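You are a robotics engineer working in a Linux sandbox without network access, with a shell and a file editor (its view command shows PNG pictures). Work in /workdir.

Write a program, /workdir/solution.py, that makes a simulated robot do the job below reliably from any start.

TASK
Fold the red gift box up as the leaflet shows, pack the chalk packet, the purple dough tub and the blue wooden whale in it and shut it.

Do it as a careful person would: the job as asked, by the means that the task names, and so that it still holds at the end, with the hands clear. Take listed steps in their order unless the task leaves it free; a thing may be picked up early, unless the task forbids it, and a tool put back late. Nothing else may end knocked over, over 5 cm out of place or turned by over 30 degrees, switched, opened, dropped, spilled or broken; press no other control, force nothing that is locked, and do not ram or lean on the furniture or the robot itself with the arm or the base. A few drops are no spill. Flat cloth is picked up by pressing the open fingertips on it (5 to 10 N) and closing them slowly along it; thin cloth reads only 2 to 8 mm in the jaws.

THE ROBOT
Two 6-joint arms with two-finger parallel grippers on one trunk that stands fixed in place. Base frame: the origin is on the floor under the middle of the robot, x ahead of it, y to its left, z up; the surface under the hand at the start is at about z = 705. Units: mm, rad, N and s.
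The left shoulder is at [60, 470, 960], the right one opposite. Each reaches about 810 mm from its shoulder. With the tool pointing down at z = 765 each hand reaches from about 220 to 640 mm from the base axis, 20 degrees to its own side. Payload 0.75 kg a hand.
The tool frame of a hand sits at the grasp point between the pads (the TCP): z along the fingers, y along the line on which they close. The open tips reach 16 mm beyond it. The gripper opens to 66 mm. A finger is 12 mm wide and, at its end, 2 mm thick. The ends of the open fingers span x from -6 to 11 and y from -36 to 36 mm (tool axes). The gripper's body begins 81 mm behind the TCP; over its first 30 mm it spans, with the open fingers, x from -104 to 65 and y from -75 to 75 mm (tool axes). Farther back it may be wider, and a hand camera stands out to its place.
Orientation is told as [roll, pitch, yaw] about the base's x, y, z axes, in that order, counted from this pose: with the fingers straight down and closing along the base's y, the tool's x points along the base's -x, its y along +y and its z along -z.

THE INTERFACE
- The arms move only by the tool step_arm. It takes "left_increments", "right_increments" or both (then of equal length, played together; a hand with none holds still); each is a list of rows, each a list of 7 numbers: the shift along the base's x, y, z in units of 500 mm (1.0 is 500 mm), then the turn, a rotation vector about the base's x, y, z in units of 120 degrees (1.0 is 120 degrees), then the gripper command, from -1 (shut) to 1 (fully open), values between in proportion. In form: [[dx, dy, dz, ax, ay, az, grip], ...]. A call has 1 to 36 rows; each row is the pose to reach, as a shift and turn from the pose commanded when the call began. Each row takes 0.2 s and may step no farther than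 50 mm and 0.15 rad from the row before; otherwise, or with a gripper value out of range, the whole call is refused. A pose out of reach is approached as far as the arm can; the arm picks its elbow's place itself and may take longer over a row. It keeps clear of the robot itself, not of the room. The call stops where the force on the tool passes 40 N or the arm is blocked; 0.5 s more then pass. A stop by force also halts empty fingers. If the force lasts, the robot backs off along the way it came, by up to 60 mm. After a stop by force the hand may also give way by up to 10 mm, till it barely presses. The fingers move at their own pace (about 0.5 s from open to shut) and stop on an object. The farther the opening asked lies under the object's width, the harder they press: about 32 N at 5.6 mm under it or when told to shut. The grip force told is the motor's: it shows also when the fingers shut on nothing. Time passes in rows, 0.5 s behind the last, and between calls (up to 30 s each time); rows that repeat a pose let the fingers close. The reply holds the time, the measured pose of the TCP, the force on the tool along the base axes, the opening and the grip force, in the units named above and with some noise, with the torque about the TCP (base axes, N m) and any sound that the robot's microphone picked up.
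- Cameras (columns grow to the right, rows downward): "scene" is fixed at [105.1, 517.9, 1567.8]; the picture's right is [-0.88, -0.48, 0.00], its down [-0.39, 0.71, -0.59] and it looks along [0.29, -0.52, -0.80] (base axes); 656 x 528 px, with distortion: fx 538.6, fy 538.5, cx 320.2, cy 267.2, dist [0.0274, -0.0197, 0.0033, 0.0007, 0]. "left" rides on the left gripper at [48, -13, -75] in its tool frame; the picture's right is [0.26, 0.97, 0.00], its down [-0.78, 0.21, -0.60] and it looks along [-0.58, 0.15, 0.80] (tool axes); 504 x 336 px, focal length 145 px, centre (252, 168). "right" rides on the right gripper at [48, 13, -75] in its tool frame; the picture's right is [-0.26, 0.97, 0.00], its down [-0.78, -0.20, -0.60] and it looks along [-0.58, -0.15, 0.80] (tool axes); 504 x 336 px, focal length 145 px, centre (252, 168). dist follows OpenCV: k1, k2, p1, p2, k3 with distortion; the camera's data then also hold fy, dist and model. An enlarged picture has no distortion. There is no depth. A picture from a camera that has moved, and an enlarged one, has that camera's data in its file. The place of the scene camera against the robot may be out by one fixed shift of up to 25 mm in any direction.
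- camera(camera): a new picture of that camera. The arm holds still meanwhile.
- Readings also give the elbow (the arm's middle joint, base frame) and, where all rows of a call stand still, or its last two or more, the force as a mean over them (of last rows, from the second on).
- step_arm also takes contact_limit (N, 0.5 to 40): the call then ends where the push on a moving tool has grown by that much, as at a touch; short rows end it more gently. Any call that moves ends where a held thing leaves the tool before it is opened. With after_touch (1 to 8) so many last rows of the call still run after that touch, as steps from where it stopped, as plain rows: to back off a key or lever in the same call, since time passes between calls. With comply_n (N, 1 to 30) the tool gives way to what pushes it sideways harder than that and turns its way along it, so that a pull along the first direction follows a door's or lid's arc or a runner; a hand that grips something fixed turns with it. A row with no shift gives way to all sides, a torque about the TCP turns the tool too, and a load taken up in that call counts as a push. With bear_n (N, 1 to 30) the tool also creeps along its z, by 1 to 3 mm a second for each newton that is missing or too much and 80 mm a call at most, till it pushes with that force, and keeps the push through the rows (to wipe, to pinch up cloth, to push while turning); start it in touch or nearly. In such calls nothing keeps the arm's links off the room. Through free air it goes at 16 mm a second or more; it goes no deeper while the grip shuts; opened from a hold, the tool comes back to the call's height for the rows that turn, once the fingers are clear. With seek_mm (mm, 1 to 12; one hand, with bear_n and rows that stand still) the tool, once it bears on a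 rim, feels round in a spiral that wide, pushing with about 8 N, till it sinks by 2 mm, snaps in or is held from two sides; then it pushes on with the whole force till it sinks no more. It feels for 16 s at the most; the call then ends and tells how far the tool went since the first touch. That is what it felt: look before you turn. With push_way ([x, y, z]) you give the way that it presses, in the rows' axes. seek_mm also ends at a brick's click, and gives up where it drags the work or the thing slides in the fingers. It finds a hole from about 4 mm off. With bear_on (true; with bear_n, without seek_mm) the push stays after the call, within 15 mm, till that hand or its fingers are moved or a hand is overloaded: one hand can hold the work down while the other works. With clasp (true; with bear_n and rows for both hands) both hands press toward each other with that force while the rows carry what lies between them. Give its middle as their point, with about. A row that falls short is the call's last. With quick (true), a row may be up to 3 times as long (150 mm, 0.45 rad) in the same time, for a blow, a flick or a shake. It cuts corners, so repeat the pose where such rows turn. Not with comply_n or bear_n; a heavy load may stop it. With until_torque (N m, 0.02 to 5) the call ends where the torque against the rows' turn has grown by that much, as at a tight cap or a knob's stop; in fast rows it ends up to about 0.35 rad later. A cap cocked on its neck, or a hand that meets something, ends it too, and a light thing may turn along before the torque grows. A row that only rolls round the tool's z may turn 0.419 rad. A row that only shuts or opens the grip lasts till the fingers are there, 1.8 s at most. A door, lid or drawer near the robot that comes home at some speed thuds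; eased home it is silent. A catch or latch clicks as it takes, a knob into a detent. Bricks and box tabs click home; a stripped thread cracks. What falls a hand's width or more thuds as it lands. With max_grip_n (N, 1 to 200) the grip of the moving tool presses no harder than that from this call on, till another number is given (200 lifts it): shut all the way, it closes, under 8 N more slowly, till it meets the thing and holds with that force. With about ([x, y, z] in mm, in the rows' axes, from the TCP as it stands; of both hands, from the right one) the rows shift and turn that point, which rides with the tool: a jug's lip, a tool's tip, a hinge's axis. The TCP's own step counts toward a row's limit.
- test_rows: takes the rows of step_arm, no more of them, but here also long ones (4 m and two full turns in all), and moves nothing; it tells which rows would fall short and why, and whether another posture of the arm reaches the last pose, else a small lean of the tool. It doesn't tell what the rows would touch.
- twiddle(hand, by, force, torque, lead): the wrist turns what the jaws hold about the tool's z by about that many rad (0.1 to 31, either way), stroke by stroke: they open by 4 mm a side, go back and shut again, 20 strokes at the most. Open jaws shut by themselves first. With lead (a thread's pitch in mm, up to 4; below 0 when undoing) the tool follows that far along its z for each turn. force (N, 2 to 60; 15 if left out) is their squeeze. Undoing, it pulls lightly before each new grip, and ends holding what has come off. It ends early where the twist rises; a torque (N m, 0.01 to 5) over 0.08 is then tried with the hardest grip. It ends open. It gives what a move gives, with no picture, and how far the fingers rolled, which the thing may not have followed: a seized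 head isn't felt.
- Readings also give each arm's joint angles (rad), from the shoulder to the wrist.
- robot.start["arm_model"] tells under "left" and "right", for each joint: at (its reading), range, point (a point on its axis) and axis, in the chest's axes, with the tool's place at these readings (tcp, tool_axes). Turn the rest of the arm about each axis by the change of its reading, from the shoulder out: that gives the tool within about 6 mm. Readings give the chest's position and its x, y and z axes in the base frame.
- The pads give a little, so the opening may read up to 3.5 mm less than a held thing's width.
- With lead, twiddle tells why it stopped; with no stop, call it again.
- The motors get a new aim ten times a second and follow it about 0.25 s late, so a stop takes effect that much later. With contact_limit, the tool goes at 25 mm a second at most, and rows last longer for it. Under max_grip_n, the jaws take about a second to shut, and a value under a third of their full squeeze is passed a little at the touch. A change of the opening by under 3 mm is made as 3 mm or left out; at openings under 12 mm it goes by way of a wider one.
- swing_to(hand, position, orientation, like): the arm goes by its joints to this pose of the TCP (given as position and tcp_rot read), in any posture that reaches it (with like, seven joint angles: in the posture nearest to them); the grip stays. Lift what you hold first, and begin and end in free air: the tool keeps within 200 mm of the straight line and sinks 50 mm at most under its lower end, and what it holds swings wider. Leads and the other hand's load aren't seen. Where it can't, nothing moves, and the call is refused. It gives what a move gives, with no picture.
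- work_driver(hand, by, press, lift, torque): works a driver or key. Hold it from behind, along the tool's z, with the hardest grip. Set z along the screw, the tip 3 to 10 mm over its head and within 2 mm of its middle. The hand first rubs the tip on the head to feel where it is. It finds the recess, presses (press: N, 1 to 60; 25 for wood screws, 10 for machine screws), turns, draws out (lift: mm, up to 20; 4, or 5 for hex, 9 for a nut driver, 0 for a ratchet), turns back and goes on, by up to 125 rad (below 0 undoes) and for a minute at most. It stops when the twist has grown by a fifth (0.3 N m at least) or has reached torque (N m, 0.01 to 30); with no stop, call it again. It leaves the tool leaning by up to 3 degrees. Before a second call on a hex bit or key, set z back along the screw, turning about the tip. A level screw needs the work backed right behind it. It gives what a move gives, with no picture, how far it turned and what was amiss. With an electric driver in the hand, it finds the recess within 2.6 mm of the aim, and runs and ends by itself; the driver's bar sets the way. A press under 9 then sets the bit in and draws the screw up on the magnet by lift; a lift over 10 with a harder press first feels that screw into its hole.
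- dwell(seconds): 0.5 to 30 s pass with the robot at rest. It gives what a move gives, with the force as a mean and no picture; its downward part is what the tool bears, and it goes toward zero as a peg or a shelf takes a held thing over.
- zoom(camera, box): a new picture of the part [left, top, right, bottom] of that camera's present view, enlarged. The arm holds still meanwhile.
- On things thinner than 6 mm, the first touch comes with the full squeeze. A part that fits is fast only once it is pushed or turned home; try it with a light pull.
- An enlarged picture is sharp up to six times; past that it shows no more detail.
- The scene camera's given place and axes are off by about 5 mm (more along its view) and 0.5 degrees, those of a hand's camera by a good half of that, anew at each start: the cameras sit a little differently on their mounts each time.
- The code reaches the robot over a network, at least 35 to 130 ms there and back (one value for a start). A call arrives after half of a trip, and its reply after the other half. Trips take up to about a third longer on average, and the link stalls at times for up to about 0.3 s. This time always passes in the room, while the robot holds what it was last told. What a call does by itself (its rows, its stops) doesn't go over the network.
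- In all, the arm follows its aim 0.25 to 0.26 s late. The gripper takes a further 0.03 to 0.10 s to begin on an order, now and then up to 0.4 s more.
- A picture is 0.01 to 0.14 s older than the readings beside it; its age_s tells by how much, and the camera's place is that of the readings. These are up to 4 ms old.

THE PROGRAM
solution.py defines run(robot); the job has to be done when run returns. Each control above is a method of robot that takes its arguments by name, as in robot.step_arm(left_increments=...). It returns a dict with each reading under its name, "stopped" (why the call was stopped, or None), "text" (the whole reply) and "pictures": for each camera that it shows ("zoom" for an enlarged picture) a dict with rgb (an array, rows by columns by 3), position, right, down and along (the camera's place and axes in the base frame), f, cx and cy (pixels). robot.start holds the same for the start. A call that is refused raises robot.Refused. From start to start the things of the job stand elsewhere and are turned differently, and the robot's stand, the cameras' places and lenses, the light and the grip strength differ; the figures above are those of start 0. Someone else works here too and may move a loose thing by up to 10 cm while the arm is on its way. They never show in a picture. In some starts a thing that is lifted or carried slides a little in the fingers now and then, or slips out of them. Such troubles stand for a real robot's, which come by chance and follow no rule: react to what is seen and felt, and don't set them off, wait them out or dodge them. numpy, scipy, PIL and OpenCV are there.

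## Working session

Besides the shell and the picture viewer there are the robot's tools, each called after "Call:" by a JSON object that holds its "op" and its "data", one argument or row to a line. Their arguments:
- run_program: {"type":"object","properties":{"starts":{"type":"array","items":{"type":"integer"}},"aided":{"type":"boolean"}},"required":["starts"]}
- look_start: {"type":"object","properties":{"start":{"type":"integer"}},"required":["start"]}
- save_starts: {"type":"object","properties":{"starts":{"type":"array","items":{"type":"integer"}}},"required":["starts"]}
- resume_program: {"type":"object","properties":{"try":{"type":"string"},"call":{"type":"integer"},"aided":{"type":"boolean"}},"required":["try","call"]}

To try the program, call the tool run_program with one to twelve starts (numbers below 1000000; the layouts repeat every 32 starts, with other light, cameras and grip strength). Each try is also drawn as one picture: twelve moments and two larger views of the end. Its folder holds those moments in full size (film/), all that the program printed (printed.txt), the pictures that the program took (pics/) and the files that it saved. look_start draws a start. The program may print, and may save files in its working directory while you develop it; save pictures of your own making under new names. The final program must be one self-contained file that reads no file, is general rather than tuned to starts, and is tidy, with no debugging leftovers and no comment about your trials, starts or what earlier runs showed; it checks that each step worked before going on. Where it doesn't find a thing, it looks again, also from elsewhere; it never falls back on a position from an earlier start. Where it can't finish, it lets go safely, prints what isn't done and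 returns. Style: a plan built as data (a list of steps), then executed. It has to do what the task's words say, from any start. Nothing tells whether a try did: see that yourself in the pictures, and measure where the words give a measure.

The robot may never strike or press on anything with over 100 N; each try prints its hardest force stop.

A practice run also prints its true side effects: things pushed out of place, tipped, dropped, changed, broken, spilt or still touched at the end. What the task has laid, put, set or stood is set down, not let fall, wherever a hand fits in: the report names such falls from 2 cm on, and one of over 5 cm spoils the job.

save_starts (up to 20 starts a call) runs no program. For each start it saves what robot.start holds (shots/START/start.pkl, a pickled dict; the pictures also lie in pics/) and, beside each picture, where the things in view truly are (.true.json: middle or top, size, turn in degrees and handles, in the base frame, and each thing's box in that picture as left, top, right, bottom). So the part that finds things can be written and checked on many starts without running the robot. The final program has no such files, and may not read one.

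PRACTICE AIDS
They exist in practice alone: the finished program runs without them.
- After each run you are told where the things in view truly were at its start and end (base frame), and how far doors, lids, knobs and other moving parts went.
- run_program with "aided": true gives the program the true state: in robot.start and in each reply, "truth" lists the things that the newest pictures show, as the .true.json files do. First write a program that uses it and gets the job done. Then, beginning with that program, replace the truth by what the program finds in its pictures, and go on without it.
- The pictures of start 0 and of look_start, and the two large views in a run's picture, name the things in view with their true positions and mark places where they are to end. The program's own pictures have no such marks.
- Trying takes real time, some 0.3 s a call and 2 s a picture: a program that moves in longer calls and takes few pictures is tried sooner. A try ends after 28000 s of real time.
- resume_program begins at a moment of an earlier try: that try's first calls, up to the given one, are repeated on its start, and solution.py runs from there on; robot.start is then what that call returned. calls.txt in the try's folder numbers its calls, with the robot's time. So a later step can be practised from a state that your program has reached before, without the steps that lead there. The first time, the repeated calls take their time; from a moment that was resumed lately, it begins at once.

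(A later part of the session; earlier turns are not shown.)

```bash
cd /workdir; cat src/g_eyes.py src/h_place.py
```

```text
# ---------------------------------------------------------------- looking

def lookout(hand, point, yaws, distance, least_lean=0):
    """The most upright pose from which the hand camera sees a point past the fingers, with its rows along y turned by a yaw."""
    arm, lens = hand.arm, hand.lens
    tcp, axes = arm.forward(lens['angles'])
    eye = (lens['position'] - tcp + distance * unit(lens['along'] - 0.53 * lens['down'])) @ axes
    twist, home = 90 - heading(lens['right'] @ axes), heading(arm.shoulder - point)
    for lean in range(least_lean, 70, 5):
        poses = [(point - r @ eye, r) for r in (tool(yaw - twist, home, lean) for yaw in yaws)]
        best = max(poses, key=lambda pose: arm.margin([pose]))
        if arm.margin([best]) > 0.2:
            return best
    raise Failed('a place to look at is out of reach')


def calibration_poses(arm, point):
    """Poses of many kinds from which the hand sees a point on the table."""
    home, poses = heading(arm.shoulder - point), []
    for distance, yaw, lean_to, lean in [(260, 0, 0, 5), (160, 60, 60, 22), (140, 100, -40, 12), (130, 25, 180, 15),
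                                         (130, -45, -70, 28), (120, -90, 120, 12), (110, -20, 20, 30)]:
        for more in range(0, 60, 5):
            r = tool(0, home, more) @ DOWN @ tool(home + 180 + yaw, home + lean_to, lean)
            if arm.margin([(point - distance * r[:, 2], r)]) > 0.15 and -r[2, 2] * distance > 85:
                poses.append((point - distance * r[:, 2], r))
                break
    return poses


def calibrate(arm, pictures, box, trust):
    """Find the arm's joint offsets from pictures of the flat blank, whose place is known to trust (mm).

    Gives the blank and the number of pictures that agree."""
    spread = np.r_[np.radians([1.5, 1.5, 1.5, 2, 2.5, 2]), trust, trust, trust / 5]
    first = np.r_[np.zeros(6), box.origin[:2], box.yaw]
    arm.mount, x, views = find_mount(arm, pictures), first, {}

    def misfit(x):
        origin, axes, rows = np.r_[x[6:8], TABLE], turn(Z, x[8]), [(x - first) / spread]
        for angles, p, r, weight in views.values():
            true_p, true_r = arm.forward(angles + x[:6])
            rows.append(weight @ np.r_[origin + axes @ p - true_p, np.degrees(log_rot(axes @ r @ true_r.T))])
        return np.concatenate(rows)

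    for index in [*range(len(pictures))] * 2:
        cam, guess = arm.camera(pictures[index], x[:6]), box.placed(*x[6:])
        if len(views) < 2:
            guess = locate_box(guess, cam, 80, guess.yaw + np.arange(-8, 9, 2))[0]
        seen, doubt, share = fit_box(guess, cam, [12, 12, 12, 3, 3, 2], {})
        p, r = arm.forward(cam['angles'] + x[:6])
        views.pop(index, None)
        if share > 0.35:
            lever = np.eye(6)
            lever[:3, 3:] = np.radians(np.cross(np.eye(3), p - seen.origin)).T
            noise = lever @ doubt @ lever.T * 4 + np.diag([1.2, 1.2, 1.2, 0.3, 0.3, 0.3]) ** 2
            views[index] = cam['angles'], (p - seen.origin) @ seen.axes, seen.axes.T @ r, np.linalg.inv(np.linalg.cholesky(noise))
            x = least_squares(misfit, x, loss='soft_l1').x
    arm.offsets = x[:6]
    return box.placed(*x[6:]), int(np.sum(np.linalg.norm(misfit(x)[9:].reshape(-1, 6), axis=1) < 5))


# ---------------------------------------------------------------- where the box must stand for a step

def both_sides(points):
    return np.array([(x, side * y, z) for x, y, z in points for side in (1, -1)], float)


# Points on the outside of an open hand, in tool axes.
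FINGERS = both_sides([(2, 36, 16), (15, 55, -30), (-15, 55, -30)])
BODY = both_sides([(0, 62, -55), (18, 76, -72), (-18, 76, -72), (0, 76, -98), (0, 30, -72), (64, 28, -71), (64, 28, -93),
                   (-75, 24, -95), (-115, 24, -95), (-115, 24, -135), (35, 35, -200), (-35, 35, -200)])


def on_hand(points, p, r):
    return p[..., None, :] + points @ np.swapaxes(r, -1, -2)


def stacked(poses):
    return np.array([pose[0] for pose in poses]), np.array([pose[1] for pose in poses])


def ease_of(hand, room, p, r):
    """How easily a hand follows paths that run along the last axis: 0 is at the limit of its reach or room, 1 is at ease."""
    on_table = np.where(p[..., 2] < TABLE + 30, p[..., 0] - room.front, np.inf).min(-1)
    clear = room.clearance(on_hand(np.vstack([FINGERS, BODY]), p, r)).min((-1, -2))
    return np.min([hand.arm.margins(p, r) / 0.2, clear / 25, on_table / 20], 0)


class Places:
    """A grid of places (x, y, yaw) to which the box could be moved, with the one where it stands."""

    STRIDE = np.array([20, 20, 15])

    def __init__(self, box, room, may_turn):
        self.box, self.room = box, room
        here = np.array([*box.origin[:2], box.yaw])
        low = np.minimum(np.ceil(((230, -60) - here[:2]) / self.STRIDE[:2]), 0).astype(int)
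        high = np.maximum(((600, 620) - here[:2]) // self.STRIDE[:2], 0).astype(int)
        grid = np.mgrid[low[0]:high[0] + 1, low[1]:high[1] + 1, :24 if may_turn else 1]
        self.shape = grid.shape[1:]
        self.all = here + grid.reshape(3, -1).T * self.STRIDE
        self.here = np.ravel_multi_index((*-low, 0), self.shape)
        self.turns = Rotation.from_euler('z', self.all[:, 2:] - box.yaw, degrees=True).as_matrix()

    def carried(self, points, which):
        """Where points that go with the box would be at these places."""
        origins = np.c_[self.all[which, :2], np.full(len(which), self.box.origin[2])]
        return (points - self.box.origin) @ np.swapaxes(self.turns[which], 1, 2) + origins[:, None]

    def ease(self, tracks, which, moving=()):
        """How easily the hands follow their tracks, which go with the box, at these places."""
        eases = []
        for hand, poses in tracks.items():
            p, r = stacked(poses[:-1:max(1, len(poses) // 5)] + poses[-1:])
            eases.append(np.minimum(ease_of(hand, self.room, self.carried(p, which), self.turns[which, None] @ r),
                                    self.box.distance(on_hand(BODY, p, r), moving).min() / 8))
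        return np.min(eases, 0)

    def crowding(self):
        """How badly the box comes up against other things, or hangs over the table's edge, at each place."""
        which, frames = np.arange(len(self.all)), self.box.frames()
        outline = np.vstack([SAMPLES[name][0][::9] @ frames[name][0].T + frames[name][1] for name in PANELS])
        middles = self.carried(np.array([self.box.origin, self.box.at(0, 90)]), which)
        corners = self.carried(self.box.corners(['floor'])[0], which)
        return (np.maximum(0, 18 - self.room.clearance(self.carried(outline, which))).sum(1) / 10
                + np.maximum(0, self.room.front + 85 - middles[..., 0].min(1)) / 3
                + np.maximum(0, self.room.front + 10 - corners[..., 0].min(1)) / 12)

    def costs(self, toll):
        """The cost of the cheapest way to each place, given the toll for passing each."""
        lengths = np.linalg.norm(np.mgrid[-1:2, -1:2, -1:2], axis=0)
        cost = np.full(self.shape, np.inf)
        cost.flat[self.here] = 0
        for _ in range(60):
            fenced = np.pad(cost, ((1, 1), (1, 1), (0, 0)), constant_values=np.inf)
            nearest = grey_erosion(fenced, structure=-lengths, mode='wrap')[1:-1, 1:-1]
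            cost = np.minimum(cost, nearest + toll.reshape(self.shape))
        return cost.ravel()

    def route(self, cost, to):
        """The cheapest way from here to a place, as a list of places."""
        route = [to]
        while route[0] != self.here:
            apart = self.all - self.all[route[0]]
            apart = np.c_[apart[:, :2], wrap(apart[:, 2])] / self.STRIDE
            near = np.flatnonzero((np.abs(apart).max(1) < 1.5) & (cost < cost[route[0]]))
            route.insert(0, near[np.argmin(cost[near] + np.linalg.norm(apart[near], axis=1))])
        return route


def find_route(box, room, handles, may_turn, wants):
    """A way for the box to a place that suits the first of the wants, and those after it too if possible.

    The handles are the ways to take hold of it; each want rates places."""
    places = Places(box, room, may_turn)
    crowding = places.crowding()
    toll = np.where(crowding < crowding[places.here] + 10, crowding, np.inf)
    which = np.flatnonzero(np.isfinite(toll))
    held = np.max([places.ease(tracks, which) for tracks in handles], 0)
    toll[which] += np.where(held > min(0.3, held[which == places.here][0] - 0.1), 3 * np.maximum(0, 1 - held), np.inf)
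    cost = places.costs(toll)
    which = np.flatnonzero(np.isfinite(cost))
    worth, lasting = -cost[which] / 60 - crowding[which] / 4, 1.0
    for index, want in enumerate(wants):
        ease = want(places, which).max(0)
        if index == 0:
            worth += 12 * np.minimum(ease, 0.6) + 3 * np.minimum(ease, 1.3)
        else:
            lasting = np.minimum(lasting, np.clip(ease - 0.4, 0, 0.8))
            worth += 0.5 * lasting
        keep = np.argsort(-worth)[:500]
        which, worth, lasting = which[keep], worth[keep], np.broadcast_to(lasting, ease.shape)[keep]
    return places.all[places.route(cost, which[0])]
```

```bash
cd /workdir; cat src/i_skills.py src/m_plan.py src/y_run.py
```

```text
# ---------------------------------------------------------------- the steps of folding

class Step:
    """A step of the plan. It has several variants; for each, tracks gives the poses of the hands that it needs."""

    variants, tries, moving = (1, -1), 4, ()

    def tracks(self, job, variant):
        return {job.left: self.poses(job.box, variant)}

    def eases(self, job, places, which):
        """How easy each variant would be with the box at these places."""
        return np.array([places.ease(self.tracks(job, variant), which, self.moving) for variant in self.variants])

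    def will_do(self, job):
        """Whether the work can go on although the last try has not quite got there."""
        return False


class Bend(Step):
    """A step that is done once a panel is seen to stay at its goal."""

    def __init__(self, panel, goal, slack=10):
        self.panel, self.goal, self.slack = panel, goal, slack
        self.name = f'fold the {panel}'

    def bend(self, box):
        return box.bends[self.panel] + (box.bends['inner wall'] if self.panel == 'wall top' else 0)

    def done(self, job):
        return self.bend(job.box) >= self.goal

    def will_do(self, job):
        return self.bend(job.box) >= self.goal - self.slack


def plant(hand, pose, grip, aside=np.zeros(3)):
    """Set the fingertips down on the card."""
    if hand.fly(raised(shifted(pose, aside), 68), raised(pose, 8), within=1.2):
        raise Failed('the hand met something on its way down')
    hand.play([raised(pose, h) for h in (5, 3, 1.5, 0.5, 0, 0, 0, 0)], [0, 0, 0, 0, 0, 5, 11, 14], max_grip_n=grip)


def bear(hand, poses, force):
    """Run through the poses while pressing the card to the table."""
    return hand.play(poses, force - 3, bear_n=force, push_way=[0, 0, -1])


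def let_spring_back(hand, section):
    """Ease the jaws open round a flap and lift them off it."""
    e, h, roll = section.inner_tip(hand)
    gaps = np.linspace(hand.gap, OPEN, 2 + int((OPEN - hand.gap) / 9))
    rolls = np.linspace(roll, max(roll - 15, 15), len(gaps))
    hand.play([jaws(section.pose(e, h + 3, *at), told) for *at, told in
               zip([roll, roll, *rolls, rolls[-1]], [gaps[0], gaps[0], *gaps, OPEN], [hand.goal[2]] * 3 + [*gaps])])
    hand.move(raised(hand.goal, 65))


class Crease(Bend):
    """One finger pins the card beside a crease while the other lifts the flap, a little farther with each stroke."""

    tries = 9

    def __init__(self, panel, goal, flap, most, inmost, slack=10, hold=30):
        super().__init__(panel, goal, slack)
        self.flap, self.most, self.inmost, self.hold = flap, most, inmost, hold

    def course(self, box):
        return self.flap.course(max(0.0, self.bend(box)) + (self.panel == 'front wall'), self.most, self.inmost)

    def poses(self, box, flip):
        section, (anchor, course) = box.section(self.panel, flip), self.course(box)
        gap = self.flap.jaw_gap(*course[0], anchor)
        closing = np.linspace(OPEN, gap, 3 + int(max(0, OPEN - gap) / 8))
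        poses = [jaws(section.pose(anchor, CARD, SQUARE, max(gap, told)), told) for told in closing]
        for bend, roll in course[:1] * 2 + course + course[-1:] * 2:
            gap = max(CARD, self.flap.jaw_gap(bend, roll, anchor))
            poses.append(jaws(section.pose(anchor, CARD, roll, gap), max(0, gap - 8)))
        return poses

    def lift_by_edge(self, hand, section, anchor, course):
        """A low flap hangs on the pad by friction alone. A light grip spares the pinning finger; the arm's pull adds to it."""
        rolls, gaps = [roll for _, roll in course], [self.flap.jaw_gap(*at, anchor) for at in course]
        pose = section.pose(anchor, CARD, rolls[0], OPEN)
        plant(hand, pose, 6.5, 14 * section.out)
        bear(hand, [pose] * 3, PIN)
        e, _, roll = section.inner_tip(hand)
        trim = rolls[0] - roll
        bear(hand, [jaws(section.pose(anchor, CARD, rolls[0] + trim, max(gaps[0] + anchor - e, told)), told)
                    for told in (OPEN, OPEN, 62, 59, 56, 53, 53)], PIN)
        if hand.squeeze > 2:
            rows = [(2.5, rolls[0], gaps[0]), (5, rolls[0], gaps[0]), *zip(np.linspace(6, 10, len(course)), rolls, gaps)]
            bear(hand, [jaws(section.pose(anchor - pull, CARD, roll, gap), gap - 10)
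                        for pull, roll, gap in np.add(rows + rows[-1:], (0, trim, hand.gap - gaps[0]))], PIN)

    def perform(self, job, flip):
        hand = job.left
        job.look_before(hand, self.poses(job.box, flip)[0])
        section, (anchor, course) = job.box.section(self.panel, flip), self.course(job.box)
        first, peak = course[0][0], course[-1][0]
        if peak - course[-1][1] < SLIDES and first < 30:
            self.lift_by_edge(hand, section, anchor, course)
        else:
            poses = self.poses(job.box, flip)
            plant(hand, poses[0], 11 if peak > 120 else 8, 14 * section.out)
            bear(hand, poses, PIN)
        if peak >= self.most:
            job.session.call('dwell', seconds=self.hold)
        let_spring_back(hand, section)
        rest = max(first, set_after(peak))
        if self.panel == 'wall top':
            job.expect({'wall top': rest / 2, 'inner wall': rest / 2}, 10)
        else:
            job.expect({self.panel: rest}, 15)
            job.expect({ear: job.box.bends[ear] for ear in offspring(self.panel)[1:] if 'ear' in ear}, 8)


class FirmRoot(Bend):
    """The outer finger slides under the inner wall up to the narrow wall top, and pinches that upright."""

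    def poses(self, box, flip):
        section, (r, t) = box.section('wall top', flip), box.frames()['inner wall']
        anchor = section.local(r @ (0, -185, 0) + t)[0] - OPEN + 3.5
        gap = 8.3 - anchor
        under = zip([SQUARE, SQUARE, 0, 4, 8, 10, 10, 8, 5, 2, 0, *[SQUARE] * 3], [OPEN, OPEN, *np.linspace(62, gap, 10), gap, gap])
        over = zip([SQUARE, SQUARE, *np.linspace(0, 44, 14), 44, 44], gap - np.r_[0, 0, np.linspace(1, 9, 14), 9, 9])
        return ([section.pose(anchor, CARD, *at) for at in under]
                + [jaws(section.pose(anchor, CARD, roll, gap), max(0, gap - 8)) for roll, gap in over])

    def perform(self, job, flip):
        hand = job.left
        job.look_before(hand, self.poses(job.box, flip)[0])
        section, poses = job.box.section('wall top', flip), self.poses(job.box, flip)
        plant(hand, poses[0], 14, 14 * section.out)
        bear(hand, poses, 26)
        job.session.call('dwell', seconds=30)
        let_spring_back(hand, section)
        job.expect({'wall top': 65}, 20)
        job.expect({'inner wall': job.box.bends['inner wall']}, 6)


class SweepEar(Bend):
    """Turn an ear inward, round a finger that stands in the corner."""

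    grip, push, hold, back_to, rest = 8, 14, 0.5, 7, 72

    def poses(self, box, flip):
        return ear_poses(box, self.panel, flip)

    def stroke(self, hand, poses):
        return hand.path([poses[0], poses[0], *poses, (None, None, poses[-1][2] - 4), (None,)], swivel=0.08)

    def perform(self, job, flip):
        hand, side = job.left, PANELS[self.panel][0]
        job.look_before(hand, self.poses(job.box, flip)[0])
        poses = self.poses(job.box, flip)
        plant(hand, poses[0], self.grip)
        bear(hand, self.stroke(hand, poses), self.push)
        job.session.call('dwell', seconds=self.hold)
        off = hand.pose()[0] - poses[-1][0] + 4 * Z
        hand.move((poses[-1][0] + off,), (None,), *[shifted(pose, off) for pose in poses[:self.back_to - 1:-1]], swivel=0.12)
        hand.move(raised(hand.goal, 70))
        job.expect({self.panel: self.rest}, 20)
        job.expect({side: job.box.bends[side]}, 7)


class TuckEar(SweepEar):
    """Draw a back ear on past square, so that the back wall will rise behind it."""

    grip, push, hold, back_to, rest = 30, 16, 30, 2, 92

    def poses(self, box, flip):
        return tuck_poses(box, self.panel, flip)

    def stroke(self, hand, poses):
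        return poses[:1] * 2 + poses + poses[-1:] * 2


FRONT_HOME = {name: 89.5 for name in PANELS if name.endswith(('side', 'front ear', 'front wall', 'wall top', 'inner wall'))}


class RollIn(Step):
    """Draw the front wall up by its inner wall, roll that over the ears, and squeeze it till its tabs stand over their slots."""

    name = 'roll the front wall over the ears'
    # The inner fingertip's e and h, the roll and the gap.
    OVER = [(0, 73, 20, 66), (-18, 63, -20, 66), (-24, 60, -22, 46), (-49, 57, -22, 46), (-54.4, 52.4, -21, 45),
            (-61.3, 42, -12, 42), (-57.4, 30, -3, 38)]
    AGAIN = [(-54, 90, 0, 66), (-54, 70, 0, 66), (-54, 25, 0, 66)]
    UNDER = [(-54, 19, 0, 36), (-49, 11, 0, 30), (-44, 6, 0, 24), (-40, 5, 0, 18)]

    def poses(self, box, flip):
        section, (r, t) = box.section('front wall', flip), box.frames()['inner wall']
        e, h = section.local(r @ (0, -185, 0) + t)
        hook = [(e + 23.7, h + 19.3, 30, 66), (e + 17.7, h + 3.3, 30, 66), (e + 11.7, h - 5.7, 30, 66)]
        return [section.pose(*at) for at in (self.AGAIN if e < -15 and h < 55 else hook + self.OVER) + self.UNDER]

    def done(self, job):
        return job.box.bends['front wall'] > 80 and job.box.bends['wall top'] + job.box.bends['inner wall'] > 165

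    def perform(self, job, flip):
        hand = job.left
        job.look_before(hand, job.box.section('front wall', flip).pose(-30, 20, 0, OPEN))
        section, poses = job.box.section('front wall', flip), self.poses(job.box, flip)
        hand.fly(raised(poses[0], 20), poses[0], poses[1], within=1.5)
        job.session.clicks = 0
        for index, pose in enumerate(poses[2:], 2):
            hand.move(pose, step=4 if index < len(poses) - len(self.UNDER) else 2, swivel=0.05, max_grip_n=200)
        hand.move((None, None, 0), (None,), (None,))
        for roll in (8, 0, 10, -4, 0):
            hand.move(jaws(section.pose(-36, 4, roll, 10), 0), (None,), step=2, swivel=0.05)
            if roll == 0 and hand.gap < 10.5:
                break
        home = hand.gap < 10.5
        hand.move((None, None, 30), (None,), (None,), (None,))
        hand.move(raised(hand.goal, 75))
        job.box = job.box.placed(*job.box.at(0, 27)[:2], job.box.yaw)
        job.expect({name: 89 for name in PANELS if name.endswith(('side', 'front ear'))}, 2)
        if job.session.clicks >= 2:
            job.lock(FRONT_HOME)
        elif home:
            job.expect({'front wall': 90, 'wall top': 78, 'inner wall': 101}, 3)
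        else:
            job.expect({'front wall': 85, 'wall top': 73, 'inner wall': 56}, 8)


class ClickTabs(Step):
    """Press on top of the front wall till its two tabs click into the floor."""

    name, tries, ALONG = 'click the tabs of the front wall home', 3, (0, 50, -50)

    def __init__(self):
        self.presses, self.height = 0, np.inf

    def poses(self, box, flip):
        section = box.section('front wall', flip, self.ALONG[self.presses % 3])
        return [section.pose(-4, h, 0, 0, 0) for h in (72, 60, 58, 56, 55, 55, 55)]

    def done(self, job):
        return job.session.clicks >= 2

    def will_do(self, job):
        return self.height < 59 and job.box.bends['front wall'] > 82

    def perform(self, job, flip):
        hand = job.left
        job.look_before(hand, raised(self.poses(job.box, flip)[0], -60))
        poses = self.poses(job.box, flip)
        hand.fly(poses[0], poses[0], poses[1], within=1.5)
        hand.play(poses[2:], [0, 0, 4, 8, 10], max_grip_n=200)
        for force in (15, 28):
            hand.play([hand.goal] * 8, 10, bear_n=force, push_way=[0, 0, -1])
        self.presses, self.height = self.presses + 1, fingertips(hand.pose())[2] - job.box.origin[2]
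        hand.move(raised(poses[0], 10))
        job.lock(FRONT_HOME)


def lid_point(wall, lid, far):
    """(e, h) from the back crease of a point on the outside of the lid, this far from its own crease."""
    return (np.array([0, CARD / 2]) + 51 * toward(wall)[:2] + far * toward(wall + lid)[:2]
            + CARD / 2 * toward(wall + lid - 90)[:2])


class RaiseLid(Bend):
    """One hand tips the box by its front wall, so that the other can get under the lid and stand it up."""

    variants = [(holder, flip, lean, slide) for holder, leans, slides in (('left', (0,), (0, 60, 120)), ('right', (-35, 0, 35), (0,)))
                for flip in (1, -1) for lean in leans for slide in slides]
    # The box's tilt, the share of its slide toward the lifting hand, and that hand's e and h.
    COURSE = np.array([(20, 0, 215, 68), (20, 0, 160, 68), (8, 0, 158, 70), (-4, 0, *lid_point(23, 12, 118)),
                       (-6, 0.15, *lid_point(35, 19, 118)), (-6, 0.45, *lid_point(50, 28, 118)),
                       (-6, 0.75, *lid_point(63, 37, 118)), (-6, 1, *lid_point(76, 45, 118))])

    def hold(self, box, variant, tilt, share):
        _, flip, lean, slide = variant
        front = box.section('front wall', flip)
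        pose = leaned(front.pose(-3.4, 14, 0, 0, 0), front.point(-3.4, 14), turn(front.out, lean))
        return shifted(leaned(pose, front.point(1.5, 0), turn(box.axes[:, 0], tilt)), -front.out * share * slide)

    def tracks(self, job, variant):
        holder, lifter = (job.left, job.right)[::1 if variant[0] == 'left' else -1]
        back = job.box.section('back wall')
        axes = tool(heading(back.out) + 180, heading(back.out), 62)
        rows = between_rows(self.COURSE, 6)
        return {holder: [self.hold(job.box, variant, 0, 0)] + [self.hold(job.box, variant, *row[:2]) for row in rows],
                lifter: [(back.point(e + share * variant[3], h) - TIP * axes[:, 2], axes, 40)
                         for _, share, e, h in [(0, 0, 228, 68), *rows]]}

    def perform(self, job, variant):
        holder, lifter = self.tracks(job, variant)
        job.park(lifter)
        job.look_before(holder, self.hold(job.box, variant, 0, 0))
        holding, lifting = self.tracks(job, variant).values()
        job.take_wall(holder, holding[0], 25)
        back = job.box.axes[:, 1]
        job.approach(lifter, raised(shifted(lifting[0], 10 * back), 50))
        lifter.fly(lifting[0], within=3)
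        holder.play([self.hold(job.box, variant, tilt, 0) for tilt in (*np.linspace(0, 20, 8), 20)])
        if not play_together({holder: holding[1:] + holding[-1:], lifter: lifting[1:] + lifting[-1:]}):
            job.session.call('dwell', seconds=30)
            lifter.play(lifting[:18:-2])
        lifter.move(shifted(lifter.goal, 80 * back))
        holder.move(self.hold(job.box, variant, 0, 1))
        job.leave_wall(holder)
        job.box = job.box.placed(*job.box.at(0, variant[3])[:2], job.box.yaw)
        job.expect({'back wall': 45}, 15)
        job.expect({'lid': 13}, 5)
        job.park(job.right)

# ---------------------------------------------------------------- the plan

def make_plan(box):
    """The steps in the leaflet's order. The flap is creased less than the wings, since its spring holds the lid shut."""
    sides = ('right', 'left') if box.axes[0, 0] > 0 else ('left', 'right')
    side, wing = Flap(51.5), Flap(43)
    return [
        *[Crease(f'{name} side', 72, side, most=160, inmost=-34) for name in sides],
        *[SweepEar(f'{name} {end} ear', 58) for end in ('front', 'back') for name in sides],
        Crease('wall top', 25, Flap(50.5, 6.8), most=80, inmost=-56, hold=0.5),
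        FirmRoot('wall top', 72),
        Crease('front wall', 37, Flap(58), most=92, inmost=-23),
        *[Crease(f'{name} side', 79, side, most=97, inmost=-30) for name in sides],
        RollIn(),
        ClickTabs(),
        *[Crease(f'{name} lid wing', 90, wing, most=160, inmost=-30, slack=4) for name in sides],
        Crease('lid flap', 60, wing, most=130, inmost=-30, slack=6, hold=0.5),
        *[TuckEar(f'{name} back ear', 86, slack=4) for name in sides],
        RaiseLid('back wall', 30),
        Pack(CHALK, (-34, 0), 90),
        Pack(TUB, (34, 39), 90),
        Pack(WHALE, (33, -19), 0),
        Shut(),
    ]


def run(robot):
    job, to_do = Job(robot), None
    try:
        job.look_round()
        to_do = make_plan(job.box)
        while to_do:
            job.carry_out(to_do[0], to_do[1:])
            to_do.pop(0)
        print('The box is folded, packed and shut.')
    except Failed as why:
        print(f'Stopped, since {why}. Not done:', ', '.join(step.name for step in to_do) if to_do else 'the whole job')
    try:
        job.let_go()
        job.park(job.left)
    except Failed as why:
        print(f'The hands could not be taken clear, since {why}.')
```

```bash
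cd /workdir; cat src/l_job.py; cat dev.py full.py mk.sh
```

```text
# ---------------------------------------------------------------- the job

class Job:
    """The two hands, and what is known of the box, the presents and the room."""

    def __init__(self, robot):
        self.session = Session(robot)
        self.left, self.right = Hand(self.session, 'left'), Hand(self.session, 'right')
        self.box = self.room = None
        self.doubts = {}        # how far each bend may be off (degrees)
        self.places = {}        # where each present was last seen, and its yaw
        self.surveyed = False   # whether the box has been seen whole since it was last touched

    # ---- getting about

    @property
    def safe_height(self):
        return max(TABLE + 50, self.box.top if self.box else 0) + 45

    def over(self, hand, pose):
        return hand.arm.pulled_in(raised(pose, max(0, self.safe_height - fingertips(pose)[2])))

    def approach(self, hand, pose):
        """Bring an empty hand to a pose from above."""
        if fingertips(hand.pose())[2] < self.safe_height - 10:
            hand.move(self.over(hand, hand.goal))
        if hand.gap < OPEN - 2:
            hand.move((None, None, OPEN), (None,), (None,), max_grip_n=200)
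        hand.swing(self.over(hand, pose))
        if fingertips(pose)[2] < self.safe_height and hand.fly(hand.arm.pulled_in(pose)):
            raise Failed('the hand met something on its way down')

    def park(self, hand):
        spot = np.array([330, 1.1 * hand.arm.shoulder[1], TABLE + 320])
        if np.linalg.norm(hand.pose()[0] - spot) > 40:
            self.approach(hand, (spot, DOWN))

    def make_way_for(self, hand):
        self.park(self.right if hand is self.left else self.left)

    def look_at(self, hand, point, yaws, distance, least_lean=0):
        self.approach(hand, lookout(hand, point, yaws, distance, least_lean))

    # ---- keeping track of the box

    def expect(self, bends, doubt):
        self.box = self.box.bent(bends)
        self.doubts |= dict.fromkeys(bends, doubt)

    def lock(self, bends):
        """Take note of creases that can no longer move."""
        self.box = self.box.bent(bends)
        self.doubts = {name: doubt for name, doubt in self.doubts.items() if name not in bends}

    def refit(self, box, cam, spread, least_share):
        """Fit the box to a picture, and keep the result if enough of its edges bear it out."""
        box, covariance, share = fit_box(box, cam, spread, self.doubts)
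        if share > least_share:
            self.box = box
            left = np.maximum(2.5, 1.5 * np.sqrt(np.diag(covariance)[6:]))
            self.doubts = {name: min(doubt, new, 8) for (name, doubt), new in zip(self.doubts.items(), left)}
        return share > least_share

    def survey(self):
        """Find the box and its bends from high above it, looking wider and from elsewhere if need be."""
        fresh, yaws = [name for name, doubt in self.doubts.items() if doubt > 10], np.array([0, 180])
        for reach, turned, distance in ((40, 0, 420), (160, 0, 460), (260, 70, 460), (260, -70, 460)):
            cam = self.overview(reach, turned + yaws, distance)
            box = locate_box(self.box, cam, reach, self.box.yaw + np.arange(-reach / 4, reach / 4 + 1, 5))[0]
            for name in fresh:
                box = fit_box(box, cam, [4, 4, 1, 0.2, 0.2, 1.5], {other: 3 for other in self.doubts if other != name})[0]
                box = box.bent({name: scan_bend(box, cam, name, self.doubts[name])})
            if self.refit(box, cam, [4, 4, 2, 0.3, 0.3, 1.5], 0.8 - reach / 1500):
                break
        else:
            raise Failed('the box is not to be seen')
        if any(self.doubts[name] > 5 for name in fresh):
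            self.refit(self.box, self.overview(40, yaws + 60, 330), [4, 4, 2, 0.3, 0.3, 1.5], 0.7)
        self.box, self.surveyed = self.box.placed(*self.box.origin[:2], self.box.yaw), True

    def overview(self, reach, yaws, distance):
        corners = np.vstack(self.box.corners())
        middle = (corners.min(0) + corners.max(0)) / 2
        self.look_at(self.left, middle, self.box.yaw + yaws, distance)
        return self.left.view(corners + reach * np.sign(corners - middle) * (1, 1, 0))

    def look_before(self, hand, pose):
        """Look at the box from just above where the hand is going, so that the arm's errors cancel."""
        self.surveyed = False
        self.approach(hand, raised(pose, 110))
        if not self.refit(self.box, hand.view(), [3, 3, 2, 0.3, 0.3, 0.7], 0.65):
            raise Failed('the box is not where it was')

    # ---- keeping track of the presents

    def on_ground(self, place):
        """The point of the box's floor, the tray's floor or the table under a place."""
        return np.r_[place[:2], TABLE + (CARD if self.box.holds(place) else TRAY_FLOOR * self.room.in_tray(place))]

    def find(self, present):
        """Look for a present where it was last, then farther round, then in the box and in the tray."""
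        last = self.places[present.name][0]
        for point, reach, yaws in ((last, 110, (0, 180)), (last, 220, (90, -90)), (self.box.origin, 220, (45, -135)),
                                   (self.room.tray[0], 260, (45, -135))):
            hand, point = self.left if point[1] > 0 else self.right, self.on_ground(point)
            self.make_way_for(hand)
            self.look_at(hand, point, yaws, 200 + reach)
            cam = hand.view(point + block(*[(-reach - 40, reach + 40)] * 2, 0, 0))
            seen = present.find(cam, point, reach, self.room.is_open)
            if seen:
                self.places[present.name] = self.on_ground(seen[0]), seen[1]
                return
        raise Failed(f'the {present.name} is not to be seen')

    # ---- moving the box

    def take_wall(self, hand, pose, force):
        if hand.fly(jaws(shifted(pose, -55 * pose[1][:, 2]), 38), jaws(pose, 38), within=1.5):
            raise Failed('the hand met something on its way down')
        hand.move((None, None, 0), (None,), (None,), max_grip_n=force)
        if not 1 < hand.gap < 14:
            raise Failed('the hand has missed the wall')

    def leave_wall(self, hand):
        hand.move((None, None, 34), (None,), (None,))
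        hand.move(shifted(hand.goal, -60 * hand.goal[1][:, 2]))

    def handles(self, box):
        """Poses by which the box can be moved: holding a side that stands, or else pressing on its floor."""
        sides = [name for name in ('left side', 'right side') if box.bends[name] > 60]
        if not sides:
            return [Section(box.at(0, y), box.axes[:, axis], Z, flip).pose(0, CARD, 0, OPEN, 0)
                    for y, axis in ((40, 0), (40, 1)) for flip in (1, -1)]
        return [box.section(name, flip).pose(*(26 * toward(box.bends[name])[:2]), box.bends[name] - 90, 0, 0)
                for name in sides for flip in (1, -1)]

    def move_box(self, route):
        """Slide the box along the route, as far as one hold can take it."""
        hand = self.left
        tracks = list(zip(*[self.handles(self.box.placed(*place)) for place in route]))

        def range_of(index):
            eases = [float(ease_of(hand, self.room, *stacked(tracks[index][:n + 1]))) for n in range(len(route))]
            clear = self.box.distance(on_hand(BODY, *tracks[index][0][:2])).min() > 5
            return clear, sum(ease > 0.2 for ease in eases), eases[-1] if eases[-1] > 0.2 else eases[0]

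        index = max(range(len(tracks)), key=range_of)
        count = max(2, range_of(index)[1])
        self.look_before(hand, tracks[index][0])
        first = self.handles(self.box)[index]
        track = [shifted(pose, first[0] - tracks[index][0][0]) for pose in tracks[index][:count]]
        if first[2] == OPEN:
            plant(hand, first, 8)
            bear(hand, hand.path([first, *track, track[-1]], step=8), 12)
            hand.move(raised(jaws(hand.pose(), OPEN), 40))
        else:
            self.take_wall(hand, first, 20)
            hand.move(*[raised(pose, 1) for pose in track], (None,), step=12, swivel=0.06)
            self.leave_wall(hand)
        moved = self.box.placed(*route[count - 1])
        self.places |= {name: (moved.at(*self.box.local(place)), yaw + moved.yaw - self.box.yaw)
                        for name, (place, yaw) in self.places.items() if self.box.holds(place)}
        self.box = moved

    def make_room(self, step, later):
        """Move the box till the hands can do this step, and give the variant that they do most easily."""
        for moves in range(6):
            places = Places(self.box, self.room, False)
            eases = step.eases(self, places, [places.here])[:, 0]
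            if max(eases) > 0.7 - 0.12 * moves:
                break
            handles = self.handles(self.box)
            route = find_route(self.box, self.room, [{self.left: [pose]} for pose in handles], handles[0][2] < OPEN,
                               [partial(other.eases, self) for other in (step, *later[:7])])
            if len(route) < 2:
                break
            self.move_box(route)
            self.survey()
        if max(eases) < 0.05:
            raise Failed('there is no place where the hands can do it')
        return step.variants[int(np.argmax(eases))]

    # ---- getting to know the place

    def calibrate(self, hand, first, point, box, trust):
        pictures = [first]
        for pose in calibration_poses(hand.arm, point):
            if self.room is None or self.room.clearance(on_hand(np.vstack([FINGERS, BODY]), *pose)).min() > 15:
                hand.fly(pose)
                pictures.append(hand.picture())
        box, agreeing = calibrate(hand.arm, pictures, box, trust)
        hand.goal = (*hand.pose(), OPEN)
        return box, agreeing, pictures

    def find_blank(self):
        """Find the flat blank, and learn the left arm's errors from it. Gives the pictures taken."""
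        for x, y, yaw in ((400, 280, 0), (400, 280, 180), (380, 100, 90), (380, 480, -90)):
            point = np.array([x, y, TABLE])
            self.look_at(self.left, point, (yaw,), 460)
            first = self.left.picture()
            box, cover = locate_box(Box(point, np.eye(3)), self.left.arm.camera(first), 280, np.arange(0, 360, 6))
            if cover > 0.4:
                point = np.clip(box.origin, (350, 250, 0), (450, 400, TABLE))
                box, agreeing, pictures = self.calibrate(self.left, first, point, box, 40)
                if agreeing >= 4:
                    self.box = box
                    return pictures
        raise Failed('the flat box is not to be seen')

    def find_presents(self):
        """Find the tray and what lies in it. Gives the tray and the pictures taken."""
        hand, pictures, point = self.right, [], np.array([420, -150, TABLE + TRAY_FLOOR])
        for yaw, reach in ((90, 260), (90, 200), (-90, 260), (0, 260), (180, 260)):
            self.look_at(hand, point, (yaw,), 440)
            pictures.append(hand.picture(point + block((-reach, reach), (-reach, reach), 0, 0)))
            cam = hand.arm.camera(pictures[-1])
            tub = TUB.find(cam, point, reach)
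            if tub and np.linalg.norm(tub[0] - point) < 40:
                found = {present: present.find(cam, tub[0], 125) for present in (CHALK, TUB, WHALE)}
                if all(found.values()):
                    self.places = {present.name: place for present, place in found.items()}
                    return find_tray(cam, tub[0]), pictures
            point = tub[0] if tub else point
        raise Failed('the presents are not to be seen')

    def look_round(self):
        self.park(self.right)
        pictures = self.find_blank()
        for y, yaw in ((420, 0), (130, 0), (480, -90)):
            self.look_at(self.left, np.array([520, y, TABLE]), (yaw,), 440)
            pictures.append(self.left.picture())
        cams = [self.left.arm.camera(picture) for picture in pictures]
        self.survey()
        self.park(self.left)
        end = min((self.box.at(0, y) for y in (-110, 230)), key=lambda point: point[1])
        self.look_at(self.right, end, (90, -90), 420)
        pictures = self.calibrate(self.right, self.right.picture(), end, self.box, 5)[2]
        tray, more = self.find_presents()
        self.room = Room(cams + [self.right.arm.camera(picture) for picture in pictures + more], self.box, tray)
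        self.park(self.right)

    # ---- working through the plan

    def let_go(self):
        """Open both hands and lift them clear."""
        for hand in (self.left, self.right):
            if fingertips(hand.pose())[2] < self.safe_height - 10:
                if hand.gap > 25 and hand.squeeze > 4:
                    hand.touch(fingertips(hand.pose())[2] - TABLE)
                hand.move(jaws(hand.pose(), min(OPEN, hand.gap + 20)), (None,), (None,), max_grip_n=200)
                hand.move(self.over(hand, hand.goal))
        self.park(self.right)

    def carry_out(self, step, later):
        """Try a step till it is seen to be done."""
        tries, mishaps = 0, 0
        while True:
            if not self.surveyed:
                self.survey()
            if step.done(self) or tries >= step.tries and step.will_do(self):
                return
            if tries >= step.tries:
                raise Failed('it has not worked in several tries')
            try:
                variant = self.make_room(step, later)
                self.surveyed = False
                step.perform(self, variant)
                tries += 1
            except Failed:
                mishaps, self.surveyed = mishaps + 1, False
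                if mishaps > 4:
                    raise
                self.let_go()


# ---- development harness
import pickle, os, sys
np.set_printoptions(precision=1,suppress=True,linewidth=200)
_LOG=[]
def log(*a):
    if not _LOG: _LOG.append(open('log.txt','w'))
    print(*a,file=_LOG[0],flush=True)
class _P(pickle.Pickler):
    def persistent_id(s,o):
        if isinstance(o,type) and o.__module__==Session.__module__: return o.__name__
        if o is DEV.get('robot',0): return 'ROBOT'
class _U(pickle.Unpickler):
    def persistent_load(s,n): return DEV['robot'] if n=='ROBOT' else globals()[n]
DEV={'truth':{},'fresh':set(),'calls':0}
def _note(r):
    if r.get('truth'): DEV['fresh']=set()
    for t in r.get('truth',[]) or []:
        k=t['name'].replace('red gift box','').strip() or 'box';DEV['truth'][k]=t;DEV['fresh'].add(k)
_call0=Session.call
def _call(s,name,**kw):
    DEV['calls']+=1
    r=_call0(s,name,**kw);_note(r)
    if 'left_position' in r:
        s.last={k:v for k,v in r.items() if k not in('pictures','truth')}
        extra=[l for l in r['text'].split('\n') if not re.match(r'(time|(left|right)(_position|_tcp_rot|_ft_force|_wrist_torque|_finger_gap|_gripper_force|_joint|_elbow|_mean force| joints)|chest|stopped|truth|stops so far)',l) and l.strip()]
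        st=r['stopped'] and r['stopped'].replace('the force on the tool ','').split('(the read')[0].replace('the commanded pose is now the measured one','C=M').replace('(left hand): ','').replace('stopped in ','')
        if extra or (st and 'as much as' not in st): log('  call',DEV['calls'],name,st,extra or '')
    return r
Session.call=_call
def mark(job,tag=''):
    os.makedirs('st',exist_ok=True)
    if job.room is not None and job.room.clear.dtype!='f4': job.room.clear=job.room.clear.astype('f4')
    room,job.room=job.room,None
    if room is not None and not os.path.exists('st/room.pkl'): _P(open('st/room.pkl','wb')).dump(room)
    _P(open('st/%d.pkl'%DEV['calls'],'wb')).dump((job,{k:v for k,v in DEV.items() if k!='robot'}));job.room=room;log('== mark',DEV['calls'],tag)
def restore(robot,f):
    DEV['robot']=robot;job,d=_U(open('/workdir/runs/'+f+'.pkl','rb')).load();DEV.update(d);_note(robot.start)
    job.room=_U(open('/workdir/runs/'+f.split('/')[0]+'/st/room.pkl','rb')).load();return job
def begin(robot): DEV['robot']=robot;_note(robot.start)
def truebox():
    truth=DEV['truth'];b=truth['box'];c=np.array(b['centre'])
    M={'back wall':(0,76.6),'front wall':(0,-76.6),'right side':(91.5,0),'left side':(-91.5,0)}
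    F={'lid':(0,127.6),'lid flap':(0,270.7),'right lid wing':(87,199.3),'left lid wing':(-87,199.3)}
    if all(abs(truth[k]['now'])<2 for k in('lid','back wall') if k in truth): M.update(F)
    A=[(0,0)];B=[c[:2]]
    for k,v in M.items():
        if k in DEV['fresh']: A+=[v];B+=[truth[k]['pivot'][:2]]
    A=np.array(A)@[1,1j];B=np.array(B)@[1,1j]
    r=np.sum((B-B.mean())*np.conj(A-A.mean()))+5000*np.exp(1j*np.radians(b['yaw']));r/=abs(r);t=B.mean()-r*A.mean()
    return Box([t.real,t.imag,705],turn(Z,np.degrees(np.angle(r))),{k:truth[k]['now'] for k in PANELS if k in truth})
def short(k): return ''.join(w[0] for w in k.split())
def tstate():
    T=DEV['truth'];b=T['box']
    return ' '.join('%s=%.0f'%(short(k),t['now']) for k,t in sorted(T.items()) if k in PANELS and k in DEV['fresh'] and abs(t['now'])>0.9)+' @%d,%d,%d y%d t%d'%(*b['centre'],b['yaw'],b['tilt'])+('' if 'box' in DEV['fresh'] else ' STALE')
_fit0=fit_box
def fit_box(*a):
    r=_fit0(*a);DEV['share']=r[2];return r
_refit0=Job.refit
def _refit(j,box,cam,spread,least):
    before=dict(j.doubts);prior=j.box;ok=_refit0(j,box,cam,spread,least);kind='S' if spread[0]>3 else 'l'
    os.makedirs('looks',exist_ok=True);T=truebox() if 'box' in DEV['truth'] else None
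    pickle.dump(dict(cam={k:v for k,v in cam.items() if k!='red'},truth=T and T.__dict__,fresh=set(DEV['fresh']),prior=prior.__dict__,doubts=before,kind=kind,got=j.box.__dict__),open('looks/%03d.pkl'%DEV['calls'],'wb'))
    b=j.box;out=[]
    for k in PANELS:
        t=T.bends[k] if T and k in DEV['fresh'] else None
        if before.get(k,0)>6.5 or t is not None and abs(t-b.bends[k])>5: out.append('%s=%.0f/%s'%(short(k),b.bends[k],'?' if t is None else '%.0f'%t))
    log(' ',kind,DEV['calls'],'%.2f'%DEV['share'],'' if ok else 'REJECT','%d,%d/%d'%(*b.origin[:2],b.yaw),T and (b.origin-T.origin).round().astype(int),*out,('TILT %d'%DEV['truth']['box']['tilt'] if T and DEV['truth']['box']['tilt']>2 else ''))
    return ok
Job.refit=_refit
_room0=Job.make_room
def _room(j,step,later):
    try: v=_room0(j,step,later)
    except Failed as e: log(' ROOM',e);raise
    P=Places(j.box,j.room,False);log(' try',v,'ease %.1f'%step.eases(j,P,[P.here]).max(),*(np.round(step.course(j.box)[1])[[0,-1],0] if isinstance(step,Crease) else ()));return v
Job.make_room=_room
_move0=Job.move_box
def _move(j,route): log(' move',route[0].round(),route[-1].round(),len(route));_move0(j,route)
Job.move_box=_move
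_go0=Job.let_go
def _go(j): log(' MISHAP',DEV['calls'],sys.exc_info()[1]);_go0(j)
Job.let_go=_go
def work(j,first=0,last=None):
    plan=make_plan(DEV.setdefault("box0",j.box))
    for i in range(first,last or len(plan)):
        mark(j,'%d %s t%d'%(i,plan[i].name,j.session.last['time']))
        try: j.carry_out(plan[i],plan[i+1:])
        except Failed as e: log('FAILED',e);break
    else: mark(j,'end')
    if 'box' in DEV['truth']: log(tstate())
_choose0=Pack.choose
def _choose(s,j):
    r=_choose0(s,j);z=r[1][1][:,2];log(' carry',r[0].name,'lean %.0f roll %.0f'%(np.degrees(np.arcsin(z[0])),np.degrees(np.arcsin(z[1]))),r[2].round(),r[3].round());return r
Pack.choose=_choose
_pf0=Present.find
def _pf(s,cam,centre,reach,allowed=None):
    r=_pf0(s,cam,centre,reach,allowed);t=DEV['truth'].get(s.name) if s.name in DEV['fresh'] else None
    if reach>30 or not r: log('  f',DEV['calls'],short(s.name),reach,r and (r[0][:2].round(),round(r[1])),t and ((np.array(t['centre'])-(r[0] if r else 0)).round(),round(t['yaw']),round(t['tilt'])))
    return r
Present.find=_pf
_insp0=Shut.inspect
def _insp(s,j):
    global fit_box
    keep,got=fit_box,[]
    def spy(box,cam,*a): r=keep(box,cam,*a);got.append((r[2],cam));return r
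    prior=j.box;fit_box=spy
    try: _insp0(s,j)
    finally: fit_box=keep
    T=truebox() if 'box' in DEV['truth'] else None;os.makedirs('looks',exist_ok=True)
    pickle.dump(dict(cam={k:v for k,v in got[0][1].items() if k!='red'},truth=T and T.__dict__,prior=prior.__dict__,got=j.box.__dict__,kind='I'),open('looks/I%03d.pkl'%DEV['calls'],'wb'))
    log(' inspect',DEV['calls'],*['%.2f'%g[0] for g in got],s.shut,T and tstate())
Shut.inspect=_insp
def run(robot):
    begin(robot);j=Job(robot)
    try: j.look_round()
    except Failed as e: log('FAILED',e);return
    work(j)
    j.let_go();j.park(j.left)
#!/bin/bash
cd /workdir; cat src/[a-x]_*.py dev.py "$@" > solution.py; python3 -m py_compile solution.py
```

```bash
cd /workdir; cat x_trace.py x_stroke.py r.py lg.sh brief.sh; cat src/k_shut.py
```

```text
def trace(j,names,section=None,pics=False):
    base=Session.call
    def call(s,name,**kw):
        r=base(s,name,**kw)
        if name in('step_arm','swing_to') and DEV.get('trace',1):
            h=j.left;sec=section or j.box.section('front wall');T=DEV['truth'];b=T['box']
            p,R=h.pose();tip=sec.local(fingertips((p,R)))
            log(' ',DEV['calls'],name[:2],'tips',tip.round(),'gap %.0f sq %.0f'%(h.gap,h.squeeze),'F',np.round(h.reading('ft_force')),' '.join('%s=%.0f'%(short(k),T[k]['now']) for k in names if k in DEV['fresh']),'@%d,%d,%d t%d'%(*b['centre'],b['tilt']))
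            if pics: base(s,'camera',camera='scene')
        return r
    Session.call=call
def truth_now(j,*names):
    j.session.call('camera',camera='scene')
    return ' '.join('%s=%.0f%s'%(short(k),DEV['truth'][k]['now'],'' if k in DEV['seen'] else '?') for k in names)
DEV['seen']=set()
_note1=_note
def _note(r): _note1(r);DEV.setdefault('seen',set()).update(DEV['fresh'] if r.get('truth') else ())
_lsb=let_spring_back
def let_spring_back(hand,section):
    e,h,roll=section.inner_tip(hand);T=DEV['truth']
    log('   end roll %.0f gap %.1f/%.1f sq %.1f in %.1f'%(roll,hand.gap,hand.goal[2],hand.squeeze,e),' '.join('%s=%.0f'%(short(k),T[k]['now']) for k in DEV.get('watch',()) if k in DEV['fresh']))
    _lsb(hand,section);DEV['seen']=set()
def once(j,step,*names):
    DEV['watch']=names or (step.panel,)
    if not j.surveyed: j.survey()
    v=j.make_room(step,[]);j.surveyed=False
    try: step.perform(j,v)
    except Failed as e: log('FAILED',e);j.let_go()
    j.survey();log(short(step.panel),truth_now(j,*DEV['watch']),'est',*['%.0f'%j.box.bends[k] for k in DEV['watch']])
_trim=Hand.trim
def _tr(s):
    a=np.linalg.norm(s.pose()[0]-s.goal[0]);r=_trim(s);log('    trim %.1f>%.1f'%(a,np.linalg.norm(s.pose()[0]-s.goal[0])));return r
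Hand.trim=_tr
def run(robot):
    j=restore(robot,'079_start27/st/295')
    plan=make_plan(DEV['box0']);N='wall top','inner wall'
    once(j,plan[6],*N);mark(j,'first')
    once(j,plan[6],*N);mark(j,'second')
    once(j,plan[7],*N);mark(j,'root')
    for k in range(3): once(j,plan[8],'front wall',*N,'left side','right side')
    mark(j,'front')
#!/bin/bash
# lg.sh [grep -v pattern] : the last run's log, condensed
R=$(ls -d /workdir/runs/* | tail -1); echo $R; sed 's/  */ /g; s/\[ /[/g; s/ \]/]/g' $R/log.txt | grep -Ev "${1:-^ (S|l|try) }" | cut -c1-${2:-200}; grep -v '^$' $R/printed.txt | tail -5 | cut -c1-200
#!/bin/bash
# brief.sh RUN [from] : one line a step, with the panel's estimate/truth after each look
python3 - "$@" <<'P'
import sys,glob,re
for d in sorted(glob.glob('/workdir/runs/%s*'%sys.argv[1])):
    print('####',d.split('/')[-1]);out=[];key=None;first=int(sys.argv[2]) if len(sys.argv)>2 else 0;on=first==0
    for l in open(d+'/log.txt'):
        l=re.sub(r' +',' ',l.strip())
        m=re.match(r'== mark (\d+) (\d+) (.*) t(\d+)',l)
        if m:
            on=int(m[2])>=first;name=m[3].replace('fold the ','');key=''.join(w[0] for w in name.split());keys=[key]+(['iw'] if key=='wt' else [])
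            if m[3].startswith('roll') or m[3].startswith('click'): keys=['fw','wt','iw']
            if on: out.append('\n%s@%s %s:'%(m[2],m[1],key[:5]))
        elif not on or key is None:
            if on and ('FAIL' in l or 'REJ' in l): out.append(l[:60])
        elif re.match(r'[Sl] \d',l):
            t=l.split();v=[x.split('=')[1] if len(keys)==1 else x for x in t if x.split('=')[0] in keys]
            if 'REJECT' in l: out.append('REJ'+t[0]+t[2])
            elif t[0]=='S': out.append(','.join(v) or '.')
            if 'TILT' in l: out.append('TILT')
        elif l.startswith('try'): out.append('|'+re.sub(r'try (.*) ease (\S+).*',r'e\2',l))
        elif l.startswith('move'): out.append('>'+','.join(re.findall(r'-?\d+',l.split('] [')[1])[:3]))
        elif l.startswith('call'):
            out.append('~' if 'left the tool' in l else '['+re.sub(r'call (\d+) \w+ (None )?',r'\1 ',l).replace('passed its limit at ','')[:70]+']')
        elif l.startswith('f '): out.append('f' if 'None' not in l.split('(')[0] else 'f-')
        elif l.startswith('carry'): out.append(' '.join(l.split()[1:6]))
        elif l.startswith('== mark'): out.append('\n'+l[8:])
        elif 'None' not in l: out.append('{'+l[:170]+'}')
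    print(' '.join(out).replace(' \n','\n').strip())
    p=[l for l in open(d+'/printed.txt').read().splitlines() if l.strip()]
    if p: print('PRINTED',p[-3:])
P
# ---------------------------------------------------------------- shutting

class Shut(Step):
    """The left hand swings the lid over and presses it home; the right one steadies the box and then steers the flap into it."""

    name, variants, moving = 'shut the lid', list(product((0, 180), (0, 30, -30))), offspring('lid')
    # The bends of the back wall and the lid, and the lean of the left hand.
    OVER = [(60, 12, 62), (75, 14, 62), (88, 17, 58), (89, 40, 50), (89, 58, 45)]
    HOME = [(88, 85, 36), (89, 89, 30), (90, 91, 28)]
    # The right fingertip's e and h from the front crease, and its lean.
    STEADY, RISE = [(22, 70, 42), (20, 42, 42), (CARD + 3, 42, 42)], [(26, 55, 45), (30, 135, 55), (14, 135, 55)]
    # The left hand's course as above, with the right fingertip's e and h.
    STEER = [(89, 58, 45, 14, 135), (89, 58, 45, -10, 110), (88, 64, 45, -14, 96), (87, 70, 45, -17, 82),
             (87, 75, 45, -20, 72), (87, 79, 43, -21, 68), (87, 82, 42, -12, 68)]
    # The bends of the back wall, the lid and its flap when shut, and when more and more open.
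    STATES = [(88, 92, 88), (86, 82, 92), (85, 73, 85), (82, 64, 75), (78, 57, 75), (70, 45, 75)]

    def __init__(self):
        self.misses, self.shut = 0, False

    def on_lid(self, box, flip, wall, lid, lean):
        back = box.section('back wall')
        axes = tool(heading(back.out) + flip, heading(back.out), lean)
        return back.point(*lid_point(wall, lid, 105)) - (TIP + 2) * axes[:, 2], axes, 40

    def in_front(self, box, slant, e, h, lean=55):
        front = box.section('front wall')
        axes = tool(heading(front.out) + slant + 180, heading(front.out) + slant, lean)
        return front.point(e, h) - TIP * axes[:, 2], axes, 0

    def swing_over(self, box, flip):
        """The left hand's way from behind the lid, as it stands, till the wings are in the box."""
        wall, lid = box.bends['back wall'], box.bends['lid']
        ahead = [at for at in self.OVER[:-1] if sum(at[:2]) > wall + lid] + self.OVER[-1:]
        first = self.on_lid(box, flip, wall, lid, ahead[0][2])
        clear = (25 + 40 * max(0, cosd(wall + lid))) * box.axes[:, 1] + 25 * max(0, -cosd(wall + lid)) * Z
        return [shifted(first, clear), first, *[self.on_lid(box, flip, *at) for at in ahead]]

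    def tracks(self, job, variant):
        flip, slant = variant
        return {job.left: self.swing_over(job.box, flip) + [self.on_lid(job.box, flip, *self.HOME[-1])],
                job.right: [self.in_front(job.box, slant, *at) for at in self.STEADY + self.RISE + [self.STEER[-2][3:]]]}

    def done(self, job):
        return self.shut

    def perform(self, job, variant):
        (flip, slant), left, right = variant, job.left, job.right
        behind, over = partial(self.on_lid, job.box, flip), self.swing_over(job.box, flip)
        job.park(left)
        job.look_before(right, self.in_front(job.box, slant, *self.STEADY[-1]))
        in_front = partial(self.in_front, job.box, slant)
        right.fly(*[in_front(*at) for at in self.STEADY], within=1.5)
        job.approach(left, over[0])
        left.move(*over[1:], (None,), step=5)
        right.move(*[in_front(*at) for at in self.RISE], step=8)
        rows = between_rows(self.STEER, 6) - (0, 0, 0, 3 * self.misses, 0)
        stopped = play_together({left: [behind(*row[:3]) for row in rows], right: [in_front(*row[3:]) for row in rows]},
                                contact_limit=16)
        right.move(in_front(20, 85), in_front(28, 150), step=8)
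        if not stopped:
            left.move(*[behind(*at) for at in self.HOME], (None,), (None,), step=2, contact_limit=12)
        left.move(raised(shifted(left.goal, 20 * job.box.axes[:, 1]), 110), step=8)
        job.park(right)
        self.misses += 1
        self.inspect(job)

    def inspect(self, job):
        """See from the side, by its outline, how far the lid stands open."""
        middle, fits = job.box.at(0, 0, 60), []
        job.look_at(job.left, middle, (0, 90, 180, -90), 320, 45)
        cam = job.left.view(middle + block((-150, 150), (-150, 150), -60, 90))
        for bends in self.STATES:
            box = job.box.bent(dict(zip(('back wall', 'lid', 'lid flap'), bends)))
            box = locate_box(box, cam, 60, box.yaw + np.arange(-15, 16, 5))[0]
            fits.append(fit_box(box, cam, [4, 4, 2, 0.3, 0.3, 1.5], {}))
        box, _, share = max(fits, key=lambda fit: fit[2])
        job.box = box.placed(*box.origin[:2], box.yaw)
        job.expect({name: box.bends[name] for name in ('back wall', 'lid')}, 4)
        self.shut = job.surveyed = box is fits[0][0] and share > 0.6
```

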